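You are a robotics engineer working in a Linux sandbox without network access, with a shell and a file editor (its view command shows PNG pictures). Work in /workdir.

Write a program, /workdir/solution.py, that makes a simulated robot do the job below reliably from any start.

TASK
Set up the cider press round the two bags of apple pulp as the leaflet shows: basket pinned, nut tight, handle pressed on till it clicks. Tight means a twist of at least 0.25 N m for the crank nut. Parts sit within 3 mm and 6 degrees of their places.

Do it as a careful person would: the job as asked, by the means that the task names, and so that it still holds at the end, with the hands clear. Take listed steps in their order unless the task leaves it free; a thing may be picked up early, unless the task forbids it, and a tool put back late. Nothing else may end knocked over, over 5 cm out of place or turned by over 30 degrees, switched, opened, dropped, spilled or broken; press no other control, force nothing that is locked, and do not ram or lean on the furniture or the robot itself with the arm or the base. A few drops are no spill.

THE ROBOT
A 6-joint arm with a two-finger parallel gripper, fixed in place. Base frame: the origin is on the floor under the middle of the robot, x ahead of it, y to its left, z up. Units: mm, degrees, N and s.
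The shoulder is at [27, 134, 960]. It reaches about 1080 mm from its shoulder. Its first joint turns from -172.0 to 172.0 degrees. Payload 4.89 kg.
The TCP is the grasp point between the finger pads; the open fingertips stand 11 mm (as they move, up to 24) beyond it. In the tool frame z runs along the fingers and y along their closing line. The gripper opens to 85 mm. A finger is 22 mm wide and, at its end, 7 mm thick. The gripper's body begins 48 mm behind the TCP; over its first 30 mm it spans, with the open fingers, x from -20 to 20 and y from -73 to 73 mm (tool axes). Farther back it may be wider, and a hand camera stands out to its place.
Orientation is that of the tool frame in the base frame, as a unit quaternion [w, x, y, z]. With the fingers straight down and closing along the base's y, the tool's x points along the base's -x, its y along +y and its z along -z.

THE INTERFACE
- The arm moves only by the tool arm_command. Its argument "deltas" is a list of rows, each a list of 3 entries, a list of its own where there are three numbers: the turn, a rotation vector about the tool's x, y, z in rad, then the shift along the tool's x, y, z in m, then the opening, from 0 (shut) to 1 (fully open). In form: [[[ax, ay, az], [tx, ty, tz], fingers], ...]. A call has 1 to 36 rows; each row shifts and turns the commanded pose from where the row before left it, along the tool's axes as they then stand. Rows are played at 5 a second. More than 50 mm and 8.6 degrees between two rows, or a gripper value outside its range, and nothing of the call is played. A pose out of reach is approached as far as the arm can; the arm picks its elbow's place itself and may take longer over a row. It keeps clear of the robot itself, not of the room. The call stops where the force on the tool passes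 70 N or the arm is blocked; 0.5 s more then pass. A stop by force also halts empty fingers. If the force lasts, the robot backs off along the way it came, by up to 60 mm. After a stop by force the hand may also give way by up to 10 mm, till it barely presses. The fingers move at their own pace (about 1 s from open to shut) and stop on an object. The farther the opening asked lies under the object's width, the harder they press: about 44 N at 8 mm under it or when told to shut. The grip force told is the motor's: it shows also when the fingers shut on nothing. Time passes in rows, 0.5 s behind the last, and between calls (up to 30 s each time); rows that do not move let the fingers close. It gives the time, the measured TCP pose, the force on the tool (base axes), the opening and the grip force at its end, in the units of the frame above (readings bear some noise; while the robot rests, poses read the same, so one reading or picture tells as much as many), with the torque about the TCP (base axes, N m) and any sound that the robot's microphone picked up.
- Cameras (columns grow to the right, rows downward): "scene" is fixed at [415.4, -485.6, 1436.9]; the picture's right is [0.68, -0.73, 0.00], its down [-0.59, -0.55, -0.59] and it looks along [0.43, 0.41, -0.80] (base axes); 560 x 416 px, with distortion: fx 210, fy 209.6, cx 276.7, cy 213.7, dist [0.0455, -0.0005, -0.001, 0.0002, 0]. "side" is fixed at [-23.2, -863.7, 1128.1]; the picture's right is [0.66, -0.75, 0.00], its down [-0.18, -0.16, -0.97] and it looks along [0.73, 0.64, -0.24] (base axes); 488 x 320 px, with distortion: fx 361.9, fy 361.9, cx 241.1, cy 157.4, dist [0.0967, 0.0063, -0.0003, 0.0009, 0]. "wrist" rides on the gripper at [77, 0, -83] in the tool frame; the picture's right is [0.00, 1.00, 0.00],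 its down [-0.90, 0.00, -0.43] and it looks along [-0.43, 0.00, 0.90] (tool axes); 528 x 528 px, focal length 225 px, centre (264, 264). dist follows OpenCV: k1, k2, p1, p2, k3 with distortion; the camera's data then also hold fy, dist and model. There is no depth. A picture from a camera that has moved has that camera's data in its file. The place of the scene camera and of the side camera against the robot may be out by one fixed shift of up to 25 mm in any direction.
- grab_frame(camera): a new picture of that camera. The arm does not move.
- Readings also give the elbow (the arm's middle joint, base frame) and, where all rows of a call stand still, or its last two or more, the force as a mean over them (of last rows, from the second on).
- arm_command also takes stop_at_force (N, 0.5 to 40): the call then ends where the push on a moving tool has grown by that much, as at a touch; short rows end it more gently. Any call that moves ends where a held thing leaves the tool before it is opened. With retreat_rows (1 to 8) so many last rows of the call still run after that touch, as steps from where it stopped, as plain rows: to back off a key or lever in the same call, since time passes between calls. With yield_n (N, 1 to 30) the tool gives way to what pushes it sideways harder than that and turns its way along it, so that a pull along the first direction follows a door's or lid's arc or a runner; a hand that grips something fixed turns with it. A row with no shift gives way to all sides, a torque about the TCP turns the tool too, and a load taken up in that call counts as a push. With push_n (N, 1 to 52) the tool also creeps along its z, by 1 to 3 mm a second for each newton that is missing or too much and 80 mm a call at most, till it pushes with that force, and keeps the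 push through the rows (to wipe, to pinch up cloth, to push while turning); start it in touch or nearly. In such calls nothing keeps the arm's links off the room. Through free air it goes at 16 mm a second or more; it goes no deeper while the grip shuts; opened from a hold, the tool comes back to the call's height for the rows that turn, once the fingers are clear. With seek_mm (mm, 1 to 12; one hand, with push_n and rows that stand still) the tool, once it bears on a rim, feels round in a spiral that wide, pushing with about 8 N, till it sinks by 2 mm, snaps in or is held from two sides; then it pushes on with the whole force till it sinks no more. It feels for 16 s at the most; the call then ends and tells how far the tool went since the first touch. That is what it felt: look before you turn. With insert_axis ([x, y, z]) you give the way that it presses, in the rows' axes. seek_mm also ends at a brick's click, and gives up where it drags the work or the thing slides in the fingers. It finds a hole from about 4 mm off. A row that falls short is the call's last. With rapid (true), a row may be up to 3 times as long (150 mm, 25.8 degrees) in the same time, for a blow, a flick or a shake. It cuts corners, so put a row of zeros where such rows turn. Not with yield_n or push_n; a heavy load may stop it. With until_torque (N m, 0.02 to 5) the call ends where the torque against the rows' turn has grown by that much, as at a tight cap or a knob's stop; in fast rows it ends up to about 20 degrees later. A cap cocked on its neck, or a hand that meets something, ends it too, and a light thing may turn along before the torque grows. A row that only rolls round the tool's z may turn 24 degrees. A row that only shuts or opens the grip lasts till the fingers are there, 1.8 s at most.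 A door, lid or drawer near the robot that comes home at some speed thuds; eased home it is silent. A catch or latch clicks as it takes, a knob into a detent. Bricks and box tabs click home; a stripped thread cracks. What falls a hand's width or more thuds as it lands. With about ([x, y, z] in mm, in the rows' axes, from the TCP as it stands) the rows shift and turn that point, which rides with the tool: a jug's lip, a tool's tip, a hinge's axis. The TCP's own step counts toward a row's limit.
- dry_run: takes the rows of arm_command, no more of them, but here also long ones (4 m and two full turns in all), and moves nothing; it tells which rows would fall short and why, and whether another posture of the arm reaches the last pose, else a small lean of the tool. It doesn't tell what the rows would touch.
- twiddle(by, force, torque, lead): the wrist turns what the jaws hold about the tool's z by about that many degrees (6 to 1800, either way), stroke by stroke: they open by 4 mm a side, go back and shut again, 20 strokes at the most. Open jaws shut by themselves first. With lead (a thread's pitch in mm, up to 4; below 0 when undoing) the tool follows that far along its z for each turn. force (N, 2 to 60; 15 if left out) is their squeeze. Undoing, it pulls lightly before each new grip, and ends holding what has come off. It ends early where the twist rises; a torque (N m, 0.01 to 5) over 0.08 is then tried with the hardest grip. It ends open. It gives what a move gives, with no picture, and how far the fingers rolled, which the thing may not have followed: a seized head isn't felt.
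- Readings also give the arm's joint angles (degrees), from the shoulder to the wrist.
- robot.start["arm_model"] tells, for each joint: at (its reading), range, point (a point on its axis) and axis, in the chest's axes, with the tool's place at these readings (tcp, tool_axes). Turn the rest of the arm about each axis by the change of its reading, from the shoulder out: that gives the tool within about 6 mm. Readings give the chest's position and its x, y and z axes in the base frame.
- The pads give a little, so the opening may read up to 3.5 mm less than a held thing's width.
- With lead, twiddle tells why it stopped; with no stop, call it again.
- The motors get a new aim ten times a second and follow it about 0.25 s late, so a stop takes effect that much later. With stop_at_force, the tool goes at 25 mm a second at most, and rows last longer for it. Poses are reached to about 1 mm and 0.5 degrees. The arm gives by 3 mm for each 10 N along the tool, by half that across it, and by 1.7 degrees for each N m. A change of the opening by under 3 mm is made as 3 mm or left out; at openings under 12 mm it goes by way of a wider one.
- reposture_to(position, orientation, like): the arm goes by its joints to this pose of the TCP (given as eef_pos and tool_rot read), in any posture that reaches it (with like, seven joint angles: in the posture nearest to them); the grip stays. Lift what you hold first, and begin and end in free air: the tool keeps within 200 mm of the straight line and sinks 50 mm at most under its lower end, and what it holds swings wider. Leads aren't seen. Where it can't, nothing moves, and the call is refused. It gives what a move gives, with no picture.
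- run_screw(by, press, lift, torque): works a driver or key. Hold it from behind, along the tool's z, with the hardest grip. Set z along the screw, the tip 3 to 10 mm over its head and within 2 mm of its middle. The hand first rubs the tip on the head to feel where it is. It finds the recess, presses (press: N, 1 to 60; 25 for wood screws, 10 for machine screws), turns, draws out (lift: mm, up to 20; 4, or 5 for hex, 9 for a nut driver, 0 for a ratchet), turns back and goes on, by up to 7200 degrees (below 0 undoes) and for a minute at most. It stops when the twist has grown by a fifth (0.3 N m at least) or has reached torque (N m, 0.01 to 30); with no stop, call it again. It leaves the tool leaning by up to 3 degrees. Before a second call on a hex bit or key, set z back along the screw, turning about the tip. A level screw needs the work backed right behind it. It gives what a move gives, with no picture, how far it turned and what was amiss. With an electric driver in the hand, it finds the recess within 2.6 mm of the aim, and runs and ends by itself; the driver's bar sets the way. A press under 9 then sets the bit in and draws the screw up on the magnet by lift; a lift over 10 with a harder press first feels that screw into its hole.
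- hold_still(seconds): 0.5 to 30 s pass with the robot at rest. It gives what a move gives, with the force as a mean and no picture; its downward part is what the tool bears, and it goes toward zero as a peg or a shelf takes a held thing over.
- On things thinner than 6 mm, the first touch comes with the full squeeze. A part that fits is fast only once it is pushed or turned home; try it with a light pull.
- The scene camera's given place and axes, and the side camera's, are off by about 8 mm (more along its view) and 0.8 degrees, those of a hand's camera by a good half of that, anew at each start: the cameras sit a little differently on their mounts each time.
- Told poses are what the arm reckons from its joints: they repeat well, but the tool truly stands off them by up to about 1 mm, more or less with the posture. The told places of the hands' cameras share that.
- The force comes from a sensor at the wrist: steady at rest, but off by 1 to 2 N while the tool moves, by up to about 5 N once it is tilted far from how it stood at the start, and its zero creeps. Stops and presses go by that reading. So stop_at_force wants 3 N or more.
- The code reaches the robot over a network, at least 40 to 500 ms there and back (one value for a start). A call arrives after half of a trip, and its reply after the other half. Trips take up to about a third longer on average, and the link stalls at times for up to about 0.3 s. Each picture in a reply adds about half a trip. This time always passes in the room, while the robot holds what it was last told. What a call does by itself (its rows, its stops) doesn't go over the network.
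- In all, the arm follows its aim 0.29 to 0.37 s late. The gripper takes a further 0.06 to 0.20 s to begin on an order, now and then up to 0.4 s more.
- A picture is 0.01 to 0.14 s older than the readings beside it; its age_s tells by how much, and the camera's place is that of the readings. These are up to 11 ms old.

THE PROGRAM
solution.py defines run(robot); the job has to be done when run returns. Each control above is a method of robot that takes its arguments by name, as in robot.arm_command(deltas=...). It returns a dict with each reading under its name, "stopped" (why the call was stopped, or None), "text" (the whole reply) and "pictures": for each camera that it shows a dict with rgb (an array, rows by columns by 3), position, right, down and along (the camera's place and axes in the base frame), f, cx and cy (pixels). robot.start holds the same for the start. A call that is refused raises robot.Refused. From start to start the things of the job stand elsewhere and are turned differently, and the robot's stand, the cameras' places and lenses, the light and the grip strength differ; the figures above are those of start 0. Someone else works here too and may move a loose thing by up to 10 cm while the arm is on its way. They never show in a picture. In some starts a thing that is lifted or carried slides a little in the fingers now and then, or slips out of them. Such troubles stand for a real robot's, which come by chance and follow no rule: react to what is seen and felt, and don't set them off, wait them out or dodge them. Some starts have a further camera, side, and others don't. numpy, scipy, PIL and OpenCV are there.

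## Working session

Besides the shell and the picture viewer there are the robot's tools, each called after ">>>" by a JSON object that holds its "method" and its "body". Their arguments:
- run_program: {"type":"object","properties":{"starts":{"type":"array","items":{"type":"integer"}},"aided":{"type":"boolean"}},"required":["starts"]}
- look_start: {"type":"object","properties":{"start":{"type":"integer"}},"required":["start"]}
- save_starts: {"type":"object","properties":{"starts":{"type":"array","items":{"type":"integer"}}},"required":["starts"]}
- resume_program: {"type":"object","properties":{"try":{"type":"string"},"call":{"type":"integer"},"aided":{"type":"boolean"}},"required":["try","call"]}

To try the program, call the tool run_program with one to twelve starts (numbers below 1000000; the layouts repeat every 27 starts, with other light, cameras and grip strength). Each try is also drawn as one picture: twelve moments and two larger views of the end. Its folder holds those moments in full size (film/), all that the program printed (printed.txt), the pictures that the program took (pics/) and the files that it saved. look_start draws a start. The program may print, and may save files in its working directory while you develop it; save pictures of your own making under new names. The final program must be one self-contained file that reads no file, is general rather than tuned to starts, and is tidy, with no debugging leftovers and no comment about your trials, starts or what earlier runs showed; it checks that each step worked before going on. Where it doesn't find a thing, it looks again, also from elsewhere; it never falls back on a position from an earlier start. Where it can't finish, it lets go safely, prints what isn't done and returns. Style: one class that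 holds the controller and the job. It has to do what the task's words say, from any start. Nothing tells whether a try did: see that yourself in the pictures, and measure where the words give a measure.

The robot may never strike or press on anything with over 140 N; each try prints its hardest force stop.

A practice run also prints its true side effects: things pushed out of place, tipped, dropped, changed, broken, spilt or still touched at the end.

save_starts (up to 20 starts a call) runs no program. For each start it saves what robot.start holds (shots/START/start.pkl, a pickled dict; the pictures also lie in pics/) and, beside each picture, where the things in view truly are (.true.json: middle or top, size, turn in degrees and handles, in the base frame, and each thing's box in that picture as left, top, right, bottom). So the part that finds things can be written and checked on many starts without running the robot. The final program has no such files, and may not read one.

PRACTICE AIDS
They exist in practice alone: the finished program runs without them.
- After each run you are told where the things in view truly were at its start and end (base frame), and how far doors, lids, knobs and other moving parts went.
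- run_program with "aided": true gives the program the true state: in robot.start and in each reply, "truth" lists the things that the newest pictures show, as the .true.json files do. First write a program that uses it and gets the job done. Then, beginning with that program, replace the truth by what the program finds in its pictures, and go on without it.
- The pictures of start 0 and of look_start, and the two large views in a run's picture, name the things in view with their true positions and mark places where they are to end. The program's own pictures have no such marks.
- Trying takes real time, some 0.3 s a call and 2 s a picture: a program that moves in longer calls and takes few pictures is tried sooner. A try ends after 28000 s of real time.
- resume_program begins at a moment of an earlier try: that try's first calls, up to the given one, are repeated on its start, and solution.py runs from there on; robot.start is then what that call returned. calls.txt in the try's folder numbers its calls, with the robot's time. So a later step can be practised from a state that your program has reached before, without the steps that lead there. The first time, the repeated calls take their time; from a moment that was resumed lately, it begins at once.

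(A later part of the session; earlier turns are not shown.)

>>> {"method": "run_program", "body": {"starts": [42,43,44,45,46,47,48,49,50,55,57,61], "aided": true}}

```text
start 42: the program ran to its end; ended at 308 s after 179 calls; force stops 0; side effects: none; picture: runs/016_start42/film.png
truly, at the start (base frame, mm): press pan middle [472.0, -611.0, 820.0], turned -138.0 degrees; drain grid middle [374.0, -772.0, 746.0], turned -135.0 degrees; apple pulp bag middle [618.0, -407.0, 761.0], turned -129.0 degrees; apple pulp bag middle [146.0, -692.0, 761.0], turned 37.0 degrees; black basket half middle [733.0, -517.0, 770.0], turned -146.0 degrees; red basket half middle [519.0, -360.0, 770.0], turned 45.0 degrees; basket pin middle [424.0, -355.0, 743.0], turned 103.0 degrees; basket pin middle [537.0, -488.0, 743.0], turned 43.0 degrees; pressing board middle [358.0, -442.0, 750.0], turned 39.0 degrees; pressing board middle [243.0, -714.0, 750.0], turned -138.0 degrees; press block middle [433.0, -852.0, 747.0], turned -33.0 degrees; press block middle [159.0, -840.0, 747.0], turned -80.0 degrees; thrust plate middle [759.0, -262.0, 745.0], turned 104.0 degrees; crank nut middle [274.0, -958.0, 750.0], turned -125.0 degrees; crank handle middle [282.0, -553.0, 746.0], turned -66.0 degrees
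truly, at the end (base frame, mm): press pan middle [472.0, -611.0, 820.0], turned -138.0 degrees; drain grid middle [481.0, -620.0, 782.0], turned -106.0 degrees; apple pulp bag middle [501.0, -644.0, 805.0], turned -136.0 degrees; apple pulp bag middle [460.0, -598.0, 805.0], turned 42.0 degrees; black basket half middle [599.0, -650.0, 774.0], turned -109.0 degrees; red basket half middle [519.0, -360.0, 770.0], turned 45.0 degrees; basket pin middle [424.0, -355.0, 743.0], turned 103.0 degrees; basket pin middle [537.0, -488.0, 743.0], turned 43.0 degrees; pressing board middle [358.0, -442.0, 750.0], turned 39.0 degrees; pressing board middle [243.0, -714.0, 750.0], turned -138.0 degrees; press block middle [433.0, -852.0, 747.0], turned -33.0 degrees; press block middle [159.0, -840.0, 747.0], turned -80.0 degrees; thrust plate middle [759.0, -262.0, 745.0], turned 104.0 degrees; crank nut middle [274.0, -958.0, 750.0], turned -125.0 degrees; crank handle middle [282.0, -553.0, 746.0], turned -66.0 degrees; leaflet middle [754.0, -765.0, 868.0], turned -135.0 degrees
table 734.7 []
Traceback (most recent call last):
  File "solution.py", line 1527, in run
    try: main(c)
         ~~~~^^^
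  File "solution.py", line 1541, in main
    c.install(step)
    ~~~~~~~~~^^^^^^
  File "solution.py", line 1463, in install
    raise self.Unfinished(f"the {step.label} isn't to be found")
<run_path>.CiderPress.Unfinished: the black basket half isn't to be found
real 401 cpu 50 calls 180 pics 70

start 43: the program ran to its end; ended at 316 s after 163 calls; force stops 0; side effects: none; picture: runs/016_start43/film.png
truly, at the start (base frame, mm): press pan middle [737.0, -100.0, 820.0], turned -90.0 degrees; drain grid middle [872.0, -326.0, 746.0], turned 114.0 degrees; apple pulp bag middle [614.0, 117.0, 761.0], turned -85.0 degrees; apple pulp bag middle [603.0, -498.0, 761.0], turned -156.0 degrees; black basket half middle [896.0, 109.0, 770.0], turned -89.0 degrees; red basket half middle [758.0, 330.0, 770.0], turned -61.0 degrees; basket pin middle [761.0, 18.0, 743.0], turned -86.0 degrees; basket pin middle [555.0, 15.0, 743.0], turned -22.0 degrees; pressing board middle [574.0, -344.0, 750.0], turned -3.0 degrees; pressing board middle [733.0, -280.0, 750.0], turned 85.0 degrees; press block middle [718.0, -415.0, 747.0], turned -100.0 degrees; press block middle [703.0, -524.0, 747.0], turned 9.0 degrees; thrust plate middle [561.0, 332.0, 745.0], turned -95.0 degrees; crank nut middle [869.0, -492.0, 750.0], turned 155.0 degrees; crank handle middle [701.0, 114.0, 746.0], turned -80.0 degrees
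truly, at the end (base frame, mm): press pan middle [737.0, -100.0, 820.0], turned -90.0 degrees; drain grid middle [751.0, -100.0, 782.0], turned -142.0 degrees; apple pulp bag middle [781.0, -100.0, 805.0], turned -93.0 degrees; apple pulp bag middle [721.0, -99.0, 805.0], turned 89.0 degrees; black basket half middle [780.0, -99.0, 806.0], turned -90.0 degrees; red basket half middle [719.0, -99.0, 806.0], turned 91.0 degrees; basket pin middle [761.0, 18.0, 743.0], turned -86.0 degrees; basket pin middle [749.0, -16.0, 823.0], turned 22.0 degrees; pressing board middle [574.0, -344.0, 750.0], turned -3.0 degrees; pressing board middle [733.0, -280.0, 750.0], turned 85.0 degrees; press block middle [718.0, -415.0, 747.0], turned -100.0 degrees; press block middle [703.0, -524.0, 747.0], turned 9.0 degrees; thrust plate middle [561.0, 332.0, 745.0], turned -95.0 degrees; crank nut middle [869.0, -492.0, 750.0], turned 155.0 degrees; crank handle middle [701.0, 114.0, 746.0], turned -80.0 degrees; leaflet middle [1079.0, -34.0, 868.0], turned -87.0 degrees
table 734.5 []
Traceback (most recent call last):
  File "solution.py", line 1527, in run
    try: main(c)
         ~~~~^^^
  File "solution.py", line 1541, in main
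    c.install(step)
    ~~~~~~~~~^^^^^^
  File "solution.py", line 1467, in install
    raise self.Unfinished(f"the {step.label} can't be reached")
<run_path>.CiderPress.Unfinished: the right pin can't be reached
real 399 cpu 49 calls 164 pics 52

start 44: the program ran to its end; ended at 884 s after 431 calls; force stops 0; side effects: none; picture: runs/016_start44/film.png
truly, at the start (base frame, mm): press pan middle [822.0, -45.0, 820.0], turned -90.0 degrees; drain grid middle [950.0, -254.0, 746.0], turned -81.0 degrees; apple pulp bag middle [827.0, 234.0, 761.0], turned -88.0 degrees; apple pulp bag middle [759.0, -484.0, 761.0], turned 89.0 degrees; black basket half middle [926.0, 179.0, 770.0], turned -96.0 degrees; red basket half middle [732.0, 176.0, 770.0], turned 90.0 degrees; basket pin middle [643.0, 122.0, 743.0], turned 117.0 degrees; basket pin middle [639.0, 204.0, 743.0], turned 157.0 degrees; pressing board middle [644.0, -45.0, 750.0], turned -113.0 degrees; pressing board middle [807.0, -276.0, 750.0], turned 80.0 degrees; press block middle [709.0, -229.0, 747.0], turned -131.0 degrees; press block middle [685.0, -321.0, 747.0], turned -98.0 degrees; thrust plate middle [735.0, 411.0, 745.0], turned 14.0 degrees; crank nut middle [985.0, -403.0, 750.0], turned -160.0 degrees; crank handle middle [620.0, -197.0, 746.0], turned -105.0 degrees
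truly, at the end (base frame, mm): press pan middle [822.0, -45.0, 820.0], turned -90.0 degrees; drain grid middle [834.0, -44.0, 782.0], turned -66.0 degrees; apple pulp bag middle [866.0, -43.0, 805.0], turned -87.0 degrees; apple pulp bag middle [806.0, -44.0, 805.0], turned 91.0 degrees; black basket half middle [865.0, -45.0, 806.0], turned -90.0 degrees; red basket half middle [804.0, -45.0, 806.0], turned 90.0 degrees; basket pin middle [835.0, 37.0, 823.0], turned 7.0 degrees; basket pin middle [835.0, -127.0, 823.0], turned 172.0 degrees; pressing board middle [863.0, -45.0, 846.0], turned -90.0 degrees; pressing board middle [804.0, -45.0, 846.0], turned 91.0 degrees; press block middle [833.0, -17.0, 857.0], turned -90.0 degrees; press block middle [834.0, -73.0, 857.0], turned -90.0 degrees; thrust plate middle [834.0, -44.0, 879.0], turned -17.0 degrees; crank nut middle [829.0, -48.0, 904.0], turned -149.0 degrees; crank handle middle [794.0, -69.0, 927.0], turned 166.0 degrees
table 734.9 []
all done
real 1218 cpu 73 calls 432 pics 103

start 45: the program ran to its end; ended at 803 s after 453 calls; force stops 0; side effects: none; picture: runs/016_start45/film.png
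truly, at the start (base frame, mm): press pan middle [580.0, 498.0, 820.0], turned -48.0 degrees; drain grid middle [785.0, 450.0, 746.0], turned -45.0 degrees; apple pulp bag middle [463.0, 667.0, 761.0], turned -27.0 degrees; apple pulp bag middle [810.0, 303.0, 761.0], turned 67.0 degrees; black basket half middle [535.0, 790.0, 770.0], turned 150.0 degrees; red basket half middle [325.0, 572.0, 770.0], turned 52.0 degrees; basket pin middle [285.0, 645.0, 743.0], turned 158.0 degrees; basket pin middle [123.0, 723.0, 743.0], turned 17.0 degrees; pressing board middle [637.0, 278.0, 750.0], turned -36.0 degrees; pressing board middle [685.0, 357.0, 750.0], turned 135.0 degrees; press block middle [756.0, 194.0, 747.0], turned 30.0 degrees; press block middle [923.0, 187.0, 747.0], turned 45.0 degrees; thrust plate middle [377.0, 876.0, 745.0], turned 24.0 degrees; crank nut middle [928.0, 472.0, 750.0], turned 138.0 degrees; crank handle middle [397.0, 381.0, 746.0], turned -5.0 degrees
truly, at the end (base frame, mm): press pan middle [580.0, 498.0, 820.0], turned -48.0 degrees; drain grid middle [589.0, 508.0, 782.0], turned 12.0 degrees; apple pulp bag middle [567.0, 486.0, 805.0], turned 130.0 degrees; apple pulp bag middle [611.0, 528.0, 805.0], turned -49.0 degrees; black basket half middle [612.0, 527.0, 806.0], turned -48.0 degrees; red basket half middle [566.0, 486.0, 806.0], turned 132.0 degrees; basket pin middle [643.0, 445.0, 823.0], turned -149.0 degrees; basket pin middle [534.0, 568.0, 823.0], turned 35.0 degrees; pressing board middle [611.0, 525.0, 846.0], turned -48.0 degrees; pressing board middle [566.0, 487.0, 846.0], turned 132.0 degrees; press block middle [608.0, 485.0, 857.0], turned 132.0 degrees; press block middle [568.0, 527.0, 857.0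], turned 132.0 degrees; thrust plate middle [589.0, 506.0, 879.0], turned -18.0 degrees; crank nut middle [590.0, 500.0, 904.0], turned -82.0 degrees; crank handle middle [596.0, 460.0, 927.0], turned -19.0 degrees
table 734.7 []
all done
real 1193 cpu 73 calls 454 pics 107

start 46: the program ran to its end; ended at 406 s after 199 calls; force stops 0; side effects: cider bag front on the floor; picture: runs/016_start46/film.png
truly, at the start (base frame, mm): press pan middle [907.0, -206.0, 820.0], turned -94.0 degrees; drain grid middle [1007.0, -408.0, 746.0], turned -93.0 degrees; apple pulp bag middle [958.0, 218.0, 761.0], turned 94.0 degrees; apple pulp bag middle [701.0, -607.0, 761.0], turned -72.0 degrees; black basket half middle [901.0, 35.0, 770.0], turned -68.0 degrees; red basket half middle [751.0, 5.0, 770.0], turned -97.0 degrees; basket pin middle [750.0, -171.0, 743.0], turned 104.0 degrees; basket pin middle [642.0, 1.0, 743.0], turned 23.0 degrees; pressing board middle [723.0, -283.0, 750.0], turned -61.0 degrees; pressing board middle [884.0, -394.0, 750.0], turned 95.0 degrees; press block middle [903.0, -655.0, 747.0], turned 86.0 degrees; press block middle [814.0, -511.0, 747.0], turned 75.0 degrees; thrust plate middle [737.0, 285.0, 745.0], turned -65.0 degrees; crank nut middle [896.0, -542.0, 750.0], turned -89.0 degrees; crank handle middle [739.0, -433.0, 746.0], turned -138.0 degrees
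truly, at the end (base frame, mm): press pan middle [907.0, -206.0, 820.0], turned -94.0 degrees; drain grid middle [920.0, -207.0, 782.0], turned -82.0 degrees; apple pulp bag middle [820.0, 212.0, 761.0], turned 88.0 degrees; apple pulp bag middle [661.0, -628.0, 27.0], turned -111.0 degrees; black basket half middle [901.0, 35.0, 770.0], turned -68.0 degrees; red basket half middle [751.0, 5.0, 770.0], turned -97.0 degrees; basket pin middle [750.0, -171.0, 743.0], turned 104.0 degrees; basket pin middle [642.0, 1.0, 743.0], turned 23.0 degrees; pressing board middle [723.0, -283.0, 750.0], turned -61.0 degrees; pressing board middle [884.0, -394.0, 750.0], turned 95.0 degrees; press block middle [903.0, -655.0, 747.0], turned 86.0 degrees; press block middle [814.0, -511.0, 747.0], turned 75.0 degrees; thrust plate middle [737.0, 285.0, 745.0], turned -65.0 degrees; crank nut middle [896.0, -542.0, 750.0], turned -89.0 degrees; crank handle middle [739.0, -433.0, 746.0], turned -138.0 degrees
table 734.7 []
Traceback (most recent call last):
  File "solution.py", line 1527, in run
    try: main(c)
         ~~~~^^^
  File "solution.py", line 1541, in main
    c.install(step)
    ~~~~~~~~~^^^^^^
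  File "solution.py", line 1467, in install
    raise self.Unfinished(f"the {step.label} can't be reached")
<run_path>.CiderPress.Unfinished: the back bag can't be reached
real 425 cpu 48 calls 200 pics 73

start 47: the program ran to its end; ended at 774 s after 421 calls; force stops 0; side effects: none; picture: runs/016_start47/film.png
truly, at the start (base frame, mm): press pan middle [675.0, -54.0, 820.0], turned -87.0 degrees; drain grid middle [760.0, -232.0, 746.0], turned -90.0 degrees; apple pulp bag middle [675.0, 170.0, 761.0], turned 89.0 degrees; apple pulp bag middle [526.0, -393.0, 761.0], turned -61.0 degrees; black basket half middle [782.0, 178.0, 770.0], turned -82.0 degrees; red basket half middle [514.0, 177.0, 770.0], turned 3.0 degrees; basket pin middle [494.0, -36.0, 743.0], turned -52.0 degrees; basket pin middle [536.0, 38.0, 743.0], turned -168.0 degrees; pressing board middle [528.0, -236.0, 750.0], turned -177.0 degrees; pressing board middle [635.0, -245.0, 750.0], turned 92.0 degrees; press block middle [801.0, -409.0, 747.0], turned 76.0 degrees; press block middle [682.0, -465.0, 747.0], turned 167.0 degrees; thrust plate middle [793.0, 375.0, 745.0], turned -78.0 degrees; crank nut middle [798.0, -485.0, 750.0], turned -160.0 degrees; crank handle middle [779.0, -334.0, 746.0], turned 22.0 degrees
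truly, at the end (base frame, mm): press pan middle [675.0, -54.0, 820.0], turned -87.0 degrees; drain grid middle [688.0, -54.0, 782.0], turned -73.0 degrees; apple pulp bag middle [718.0, -51.0, 805.0], turned -88.0 degrees; apple pulp bag middle [660.0, -55.0, 805.0], turned 92.0 degrees; black basket half middle [657.0, -56.0, 806.0], turned 93.0 degrees; red basket half middle [718.0, -52.0, 806.0], turned -87.0 degrees; basket pin middle [683.0, 28.0, 823.0], turned -21.0 degrees; basket pin middle [692.0, -136.0, 823.0], turned -169.0 degrees; pressing board middle [717.0, -51.0, 846.0], turned -87.0 degrees; pressing board middle [657.0, -55.0, 846.0], turned 93.0 degrees; press block middle [689.0, -82.0, 857.0], turned 94.0 degrees; press block middle [685.0, -26.0, 857.0], turned -86.0 degrees; thrust plate middle [687.0, -54.0, 879.0], turned -104.0 degrees; crank nut middle [686.0, -60.0, 904.0], turned -106.0 degrees; crank handle middle [675.0, -98.0, 927.0], turned -49.0 degrees; leaflet middle [978.0, -83.0, 868.0], turned -83.0 degrees
table 734.6 []
all done
real 1147 cpu 64 calls 422 pics 101

start 48: the program ran to its end; ended at 185 s after 111 calls; force stops 0; side effects: none; picture: runs/016_start48/film.png
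truly, at the start (base frame, mm): press pan middle [583.0, 521.0, 820.0], turned -44.0 degrees; drain grid middle [791.0, 461.0, 746.0], turned -44.0 degrees; apple pulp bag middle [555.0, 742.0, 761.0], turned -50.0 degrees; apple pulp bag middle [780.0, 143.0, 761.0], turned -49.0 degrees; black basket half middle [391.0, 870.0, 770.0], turned 170.0 degrees; red basket half middle [423.0, 639.0, 770.0], turned 48.0 degrees; basket pin middle [307.0, 536.0, 743.0], turned -167.0 degrees; basket pin middle [176.0, 710.0, 743.0], turned -23.0 degrees; pressing board middle [643.0, 286.0, 750.0], turned 128.0 degrees; pressing board middle [733.0, 370.0, 750.0], turned 137.0 degrees; press block middle [868.0, 193.0, 747.0], turned -13.0 degrees; press block middle [803.0, 259.0, 747.0], turned -178.0 degrees; thrust plate middle [216.0, 785.0, 745.0], turned 132.0 degrees; crank nut middle [904.0, 397.0, 750.0], turned 25.0 degrees; crank handle middle [467.0, 375.0, 746.0], turned -26.0 degrees
truly, at the end (base frame, mm): press pan middle [583.0, 521.0, 820.0], turned -44.0 degrees; drain grid middle [593.0, 530.0, 782.0], turned 1.0 degrees; apple pulp bag middle [555.0, 742.0, 761.0], turned -50.0 degrees; apple pulp bag middle [780.0, 143.0, 761.0], turned -49.0 degrees; black basket half middle [391.0, 870.0, 770.0], turned 170.0 degrees; red basket half middle [423.0, 639.0, 770.0], turned 48.0 degrees; basket pin middle [307.0, 536.0, 743.0], turned -167.0 degrees; basket pin middle [176.0, 710.0, 743.0], turned -23.0 degrees; pressing board middle [643.0, 286.0, 750.0], turned 128.0 degrees; pressing board middle [733.0, 370.0, 750.0], turned 137.0 degrees; press block middle [868.0, 193.0, 747.0], turned -13.0 degrees; press block middle [803.0, 259.0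, 747.0], turned -178.0 degrees; thrust plate middle [216.0, 785.0, 745.0], turned 132.0 degrees; crank nut middle [904.0, 397.0, 750.0], turned 25.0 degrees; crank handle middle [467.0, 375.0, 746.0], turned -26.0 degrees; leaflet middle [799.0, 775.0, 868.0], turned -41.0 degrees
table 734.6 []
Traceback (most recent call last):
  File "solution.py", line 1527, in run
    try: main(c)
         ~~~~^^^
  File "solution.py", line 1541, in main
    c.install(step)
    ~~~~~~~~~^^^^^^
  File "solution.py", line 1463, in install
    raise self.Unfinished(f"the {step.label} isn't to be found")
<run_path>.CiderPress.Unfinished: the drain grid isn't to be found
real 266 cpu 36 calls 112 pics 52

start 49: the program ran to its end; ended at 790 s after 439 calls; force stops 0; side effects: none; picture: runs/016_start49/film.png
truly, at the start (base frame, mm): press pan middle [687.0, -200.0, 820.0], turned -90.0 degrees; drain grid middle [798.0, -406.0, 746.0], turned -95.0 degrees; apple pulp bag middle [685.0, -19.0, 761.0], turned -90.0 degrees; apple pulp bag middle [534.0, -582.0, 761.0], turned 68.0 degrees; black basket half middle [811.0, 44.0, 770.0], turned -100.0 degrees; red basket half middle [556.0, 16.0, 770.0], turned 89.0 degrees; basket pin middle [751.0, 182.0, 743.0], turned -154.0 degrees; basket pin middle [508.0, 248.0, 743.0], turned -119.0 degrees; pressing board middle [527.0, -381.0, 750.0], turned -48.0 degrees; pressing board middle [651.0, -372.0, 750.0], turned 104.0 degrees; press block middle [697.0, -599.0, 747.0], turned -75.0 degrees; press block middle [634.0, -496.0, 747.0], turned 27.0 degrees; thrust plate middle [615.0, 223.0, 745.0], turned -94.0 degrees; crank nut middle [800.0, -592.0, 750.0], turned 100.0 degrees; crank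 handle middle [855.0, -140.0, 746.0], turned -45.0 degrees
truly, at the end (base frame, mm): press pan middle [687.0, -200.0, 820.0], turned -90.0 degrees; drain grid middle [700.0, -200.0, 782.0], turned -16.0 degrees; apple pulp bag middle [729.0, -199.0, 805.0], turned -89.0 degrees; apple pulp bag middle [671.0, -200.0, 805.0], turned 91.0 degrees; black basket half middle [732.0, -200.0, 806.0], turned -89.0 degrees; red basket half middle [669.0, -200.0, 806.0], turned 91.0 degrees; basket pin middle [702.0, -282.0, 823.0], turned -179.0 degrees; basket pin middle [699.0, -118.0, 823.0], turned 15.0 degrees; pressing board middle [730.0, -200.0, 846.0], turned -90.0 degrees; pressing board middle [670.0, -200.0, 846.0], turned 90.0 degrees; press block middle [699.0, -228.0, 857.0], turned -90.0 degrees; press block middle [698.0, -171.0, 857.0], turned 90.0 degrees; thrust plate middle [700.0, -200.0, 879.0], turned -139.0 degrees; crank nut middle [694.0, -203.0, 904.0], turned -153.0 degrees; crank handle middle [658.0, -222.0, 927.0], turned -66.0 degrees
table 734.7 []
all done
real 1127 cpu 79 calls 440 pics 108

start 50: the program ran to its end; ended at 1118 s after 542 calls; force stops 0; side effects: none; picture: runs/016_start50/film.png
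truly, at the start (base frame, mm): press pan middle [663.0, -97.0, 820.0], turned -135.0 degrees; drain grid middle [596.0, -315.0, 746.0], turned -145.0 degrees; apple pulp bag middle [561.0, 56.0, 761.0], turned -44.0 degrees; apple pulp bag middle [259.0, -355.0, 761.0], turned 24.0 degrees; black basket half middle [1029.0, 104.0, 770.0], turned -27.0 degrees; red basket half middle [728.0, 164.0, 770.0], turned -53.0 degrees; basket pin middle [875.0, 67.0, 743.0], turned 138.0 degrees; basket pin middle [692.0, 74.0, 743.0], turned 33.0 degrees; pressing board middle [399.0, -133.0, 750.0], turned -164.0 degrees; pressing board middle [497.0, -210.0, 750.0], turned 71.0 degrees; press block middle [780.0, -214.0, 747.0], turned -179.0 degrees; press block middle [365.0, -295.0, 747.0], turned -170.0 degrees; thrust plate middle [892.0, 288.0, 745.0], turned 120.0 degrees; crank nut middle [454.0, -414.0, 750.0], turned 107.0 degrees; crank handle middle [622.0, 105.0, 746.0], turned -100.0 degrees; potted sage middle [516.0, -756.0, 841.0], turned -45.0 degrees
truly, at the end (base frame, mm): press pan middle [663.0, -97.0, 820.0], turned -135.0 degrees; drain grid middle [672.0, -106.0, 782.0], turned -120.0 degrees; apple pulp bag middle [651.0, -85.0, 805.0], turned 44.0 degrees; apple pulp bag middle [692.0, -126.0, 805.0], turned -137.0 degrees; black basket half middle [694.0, -128.0, 806.0], turned -135.0 degrees; red basket half middle [650.0, -85.0, 806.0], turned 45.0 degrees; basket pin middle [614.0, -165.0, 823.0], turned 95.0 degrees; basket pin middle [765.0, 68.0, 743.0], turned -17.0 degrees; pressing board middle [693.0, -126.0, 846.0], turned -135.0 degrees; pressing board middle [650.0, -85.0, 846.0], turned 45.0 degrees; press block middle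 [651.0, -123.0, 857.0], turned -135.0 degrees; press block middle [691.0, -84.0, 857.0], turned -135.0 degrees; thrust plate middle [672.0, -105.0, 879.0], turned 91.0 degrees; crank nut middle [678.0, -107.0, 904.0], turned -12.0 degrees; crank handle middle [718.0, -116.0, 927.0], turned 141.0 degrees; leaflet middle [886.0, -342.0, 868.0], turned -131.0 degrees
table 735.0 ['red half']
all done
real 1438 cpu 73 calls 543 pics 133

start 55: the program ran to its end; ended at 864 s after 464 calls; force stops 0; side effects: none; picture: runs/016_start55/film.png
truly, at the start (base frame, mm): press pan middle [605.0, 460.0, 820.0], turned -44.0 degrees; drain grid middle [821.0, 376.0, 746.0], turned 58.0 degrees; apple pulp bag middle [442.0, 548.0, 761.0], turned 30.0 degrees; apple pulp bag middle [792.0, 94.0, 761.0], turned -169.0 degrees; black basket half middle [516.0, 730.0, 770.0], turned 125.0 degrees; red basket half middle [223.0, 577.0, 770.0], turned 88.0 degrees; basket pin middle [325.0, 497.0, 743.0], turned 115.0 degrees; basket pin middle [387.0, 358.0, 743.0], turned 96.0 degrees; pressing board middle [614.0, 215.0, 750.0], turned -50.0 degrees; pressing board middle [682.0, 291.0, 750.0], turned 131.0 degrees; press block middle [724.0, 170.0, 747.0], turned -29.0 degrees; press block middle [521.0, 291.0, 747.0], turned -96.0 degrees; thrust plate middle [375.0, 842.0, 745.0], turned -17.0 degrees; crank nut middle [920.0, 457.0, 750.0], turned 146.0 degrees; crank handle middle [570.0, 155.0, 746.0], turned -156.0 degrees
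truly, at the end (base frame, mm): press pan middle [605.0, 460.0, 820.0], turned -44.0 degrees; drain grid middle [614.0, 470.0, 782.0], turned 118.0 degrees; apple pulp bag middle [634.0, 492.0, 805.0], turned -42.0 degrees; apple pulp bag middle [593.0, 448.0, 805.0], turned 137.0 degrees; black basket half middle [635.0, 490.0, 806.0], turned -44.0 degrees; red basket half middle [593.0, 446.0, 806.0], turned 136.0 degrees; basket pin middle [555.0, 525.0, 823.0], turned 128.0 degrees; basket pin middle [674.0, 411.0, 823.0], turned -142.0 degrees; pressing board middle [634.0, 491.0, 846.0], turned -43.0 degrees; pressing board middle [593.0, 445.0, 846.0], turned 136.0 degrees; press block middle [633.0, 449.0, 857.0], turned -44.0 degrees; press block middle [593.0, 487.0, 857.0], turned -43.0 degrees; thrust plate middle [613.0, 468.0, 879.0], turned -45.0 degrees; crank nut middle [615.0, 462.0, 904.0], turned -81.0 degrees; crank handle middle [621.0, 422.0, 927.0], turned -127.0 degrees
table 734.7 []
all done
real 1194 cpu 80 calls 465 pics 113

start 57: the program ran to its end; ended at 306 s after 166 calls; force stops 0; side effects: none; picture: runs/016_start57/film.png
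truly, at the start (base frame, mm): press pan middle [749.0, -182.0, 820.0], turned -96.0 degrees; drain grid middle [849.0, -376.0, 746.0], turned -173.0 degrees; apple pulp bag middle [689.0, 1.0, 761.0], turned -90.0 degrees; apple pulp bag middle [742.0, -680.0, 761.0], turned 106.0 degrees; black basket half middle [852.0, 207.0, 770.0], turned 102.0 degrees; red basket half middle [528.0, -63.0, 770.0], turned 116.0 degrees; basket pin middle [817.0, 30.0, 743.0], turned 17.0 degrees; basket pin middle [691.0, 138.0, 743.0], turned 149.0 degrees; pressing board middle [520.0, -350.0, 750.0], turned 78.0 degrees; pressing board middle [692.0, -342.0, 750.0], turned 178.0 degrees; press block middle [601.0, -477.0, 747.0], turned 126.0 degrees; press block middle [896.0, -558.0, 747.0], turned 168.0 degrees; thrust plate middle [567.0, 270.0, 745.0], turned -163.0 degrees; crank nut middle [762.0, -489.0, 750.0], turned 178.0 degrees; crank handle middle [552.0, -253.0, 746.0], turned 27.0 degrees
truly, at the end (base frame, mm): press pan middle [749.0, -182.0, 820.0], turned -96.0 degrees; drain grid middle [762.0, -183.0, 782.0], turned -103.0 degrees; apple pulp bag middle [792.0, -187.0, 805.0], turned -97.0 degrees; apple pulp bag middle [732.0, -180.0, 805.0], turned 83.0 degrees; black basket half middle [793.0, -185.0, 806.0], turned -96.0 degrees; red basket half middle [731.0, -179.0, 806.0], turned 84.0 degrees; basket pin middle [813.0, 28.0, 742.0], turned 17.0 degrees; basket pin middle [770.0, -100.0, 823.0], turned 9.0 degrees; pressing board middle [520.0, -350.0, 750.0], turned 78.0 degrees; pressing board middle [692.0, -342.0, 750.0], turned 178.0 degrees; press block middle [601.0, -477.0, 747.0], turned 126.0 degrees; press block middle [896.0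, -558.0, 747.0], turned 168.0 degrees; thrust plate middle [567.0, 270.0, 745.0], turned -163.0 degrees; crank nut middle [762.0, -489.0, 750.0], turned 178.0 degrees; crank handle middle [552.0, -253.0, 746.0], turned 27.0 degrees; leaflet middle [1048.0, -238.0, 868.0], turned -91.0 degrees
table 734.3 []
Traceback (most recent call last):
  File "solution.py", line 1527, in run
    try: main(c)
         ~~~~^^^
  File "solution.py", line 1541, in main
    c.install(step)
    ~~~~~~~~~^^^^^^
  File "solution.py", line 1467, in install
    raise self.Unfinished(f"the {step.label} can't be reached")
<run_path>.CiderPress.Unfinished: the right pin can't be reached
real 386 cpu 48 calls 167 pics 52

start 61: the program ran to its end; ended at 401 s after 219 calls; force stops 0; side effects: cider pin1 on the floor; picture: runs/016_start61/film.png
truly, at the start (base frame, mm): press pan middle [728.0, 530.0, 820.0], turned 41.0 degrees; drain grid middle [895.0, 414.0, 746.0], turned -42.0 degrees; apple pulp bag middle [290.0, 714.0, 761.0], turned 37.0 degrees; apple pulp bag middle [974.0, 81.0, 761.0], turned -151.0 degrees; black basket half middle [597.0, 732.0, 770.0], turned 104.0 degrees; red basket half middle [468.0, 529.0, 770.0], turned 147.0 degrees; basket pin middle [326.0, 545.0, 743.0], turned 68.0 degrees; basket pin middle [529.0, 372.0, 743.0], turned 56.0 degrees; pressing board middle [647.0, 370.0, 750.0], turned -57.0 degrees; pressing board middle [775.0, 296.0, 750.0], turned 133.0 degrees; press block middle [823.0, 188.0, 747.0], turned -48.0 degrees; press block middle [990.0, 221.0, 747.0], turned 34.0 degrees; thrust plate middle [425.0, 804.0, 745.0], turned -128.0 degrees; crank nut middle [998.0, 317.0, 750.0], turned 131.0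 degrees; crank handle middle [555.0, 328.0, 746.0], turned -135.0 degrees
truly, at the end (base frame, mm): press pan middle [728.0, 530.0, 820.0], turned 41.0 degrees; drain grid middle [719.0, 540.0, 782.0], turned -106.0 degrees; apple pulp bag middle [699.0, 562.0, 805.0], turned 42.0 degrees; apple pulp bag middle [740.0, 515.0, 805.0], turned -140.0 degrees; black basket half middle [699.0, 562.0, 806.0], turned 41.0 degrees; red basket half middle [740.0, 517.0, 806.0], turned -138.0 degrees; basket pin middle [658.0, 485.0, 823.0], turned 129.0 degrees; pressing board middle [647.0, 370.0, 750.0], turned -57.0 degrees; pressing board middle [775.0, 296.0, 750.0], turned 133.0 degrees; press block middle [823.0, 188.0, 747.0], turned -48.0 degrees; press block middle [990.0, 221.0, 747.0], turned 34.0 degrees; thrust plate middle [425.0, 804.0, 745.0], turned -128.0 degrees; crank nut middle [998.0, 317.0, 750.0], turned 131.0 degrees; crank handle middle [555.0, 328.0, 746.0], turned -135.0 degrees
table 735.0 ['grid']
Traceback (most recent call last):
  File "solution.py", line 1527, in run
    try: main(c)
         ~~~~^^^
  File "solution.py", line 1541, in main
    c.install(step)
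    ~~~~~~~~~^^^^^^
  File "solution.py", line 1467, in install
    raise self.Unfinished(f"the {step.label} can't be reached")
<run_path>.CiderPress.Unfinished: the right pin can't be reached
real 442 cpu 42 calls 220 pics 71
```

```bash
cd /workdir
python3 dev/rep.py 016 | cut -c1-420
```

```text
016_start42 n=3 nut 15.0 hdl 11.0 snap=0 takes=4 retry=0 |  | 115:SLIPPED black 115:relocate ['black half'] 147:not found 147:relocate ['black half'] 179:not found | slides  | n_path>.CiderPress.Unfinished: the black basket half isn't to be found
016_start43 n=6 nut 15.0 hdl 11.0 snap=0 takes=6 retry=0 | pin1[-1.8 -1.1  0.5]0/0 | 163:draw in pin | slides  | <run_path>.CiderPress.Unfinished: the right pin can't be reached
016_start44 n=12 nut 169.0 hdl 192.0 snap=1 takes=16 retry=1 | bag0[-2.   1.2  0.3]3/0 board0[ 0.  -2.1  0. ]0/0 block1[ 0.  -2.1  0. ]0/0 | 56:relocate ['bag'] | slides 270 | all done
016_start45 n=12 nut 169.0 hdl 192.0 snap=1 takes=16 retry=3 | board0[ 0.7 -2.   0. ]0/0 block1[-1.6 -2.6  0. ]0/0 | 172:no landing | slides 172 190 308 | all done
016_start46 n=1 nut 15.0 hdl 11.0 snap=0 takes=1 retry=2 |  | 61:draw in bag 69:relocate ['bag'] 73:draw in bag 80:relocate ['bag'] 112:not found 112:draw in bag 120:relocate ['bag'] 152:not found 152:draw in bag 160:relocate ['bag'] 164:draw in bag 171:relocate ['bag'] 175:draw in bag 182:relocate ['bag'] 186:draw in bag 195:relocate ['bag'] 199:draw in bag | slides  | <run_path>.CiderPress.Unfinished: the back bag 
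016_start47 n=10 nut 169.0 hdl 192.0 snap=1 takes=14 retry=5 |  |  | slides 176 | all done
016_start48 n=1 nut 15.0 hdl 11.0 snap=0 takes=1 retry=-1 |  | 47:SLIPPED grid 47:relocate ['grid'] 79:not found 79:relocate ['grid'] 111:not found | slides 44 | <run_path>.CiderPress.Unfinished: the drain grid isn't to be found
016_start49 n=12 nut 169.0 hdl 192.0 snap=1 takes=17 retry=-2 | block1[-1.  -2.1  0. ]0/0 | 255:SLIPPED block 255:relocate ['block'] 305:SLIPPED nut 305:relocate ['nut'] | slides 238 423 | all done
016_start50 n=12 nut 169.0 hdl 192.0 snap=1 takes=19 retry=12 | pin1[-9.  -5.3  5.5]0/38 block1[-1.  -2.5  0. ]0/0 block0[-1.1 -3.2  0. ]0/0 | 52:relocate ['bag'] 128:relocate ['red half'] 172:no landing 190:put back 207:no landing 272:no landing | slides 43 190 207 227 251 377 395 | all done
016_start55 n=12 nut 169.0 hdl 192.0 snap=1 takes=19 retry=0 | board1[ 1.8 -2.2  0. ]0/0 block1[ 0.6 -2.   0. ]1/0 | 127:relocate ['red half'] 161:put back 178:put back 178:no landing 184:relocate ['pin'] | slides 161 178 | all done
016_start57 n=6 nut 15.0 hdl 11.0 snap=0 takes=6 retry=0 |  | 166:draw in pin | slides 66 | <run_path>.CiderPress.Unfinished: the right pin can't be reached
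016_start61 n=6 nut 15.0 hdl 11.0 snap=0 takes=6 retry=3 | bag1[-0.8 -2.6  0.3]-1/0 | 30:relocate ['grid'] 181:draw in pin 188:relocate ['pin'] 192:draw in pin 199:relocate ['pin'] 213:draw in pin 215:relocate ['pin'] 219:draw in pin | slides 160 | <run_path>.CiderPress.Unfinished: the right pin can't be reached
```

```bash
cd /workdir && ls && wc -l src/*.py dev/*.py
```

```text
__pycache__
dev
pics
runs
shots
solution.py
src
start0
tmp
   186 src/a_geometry.py
   125 src/b_kit.py
   164 src/c_vision.py
   153 src/d_search.py
   181 src/e_reach.py
   304 src/f_press.py
   364 src/g_handle.py
    67 dev/base.py
    37 dev/colstats.py
    12 dev/e1.py
    31 dev/e2.py
    35 dev/e3.py
    16 dev/e4.py
   187 dev/geo.py
     9 dev/kin.py
    26 dev/lib.py
    13 dev/m_job.py
     3 dev/m_survey.py
    27 dev/measure.py
    68 dev/measure2.py
    43 dev/models.py
    32 dev/parfit.py
    25 dev/rep.py
    16 dev/show.py
    44 dev/t_plan.py
    46 dev/t_search.py
    27 dev/t_why.py
    53 dev/wrap.py
  2294 total
```

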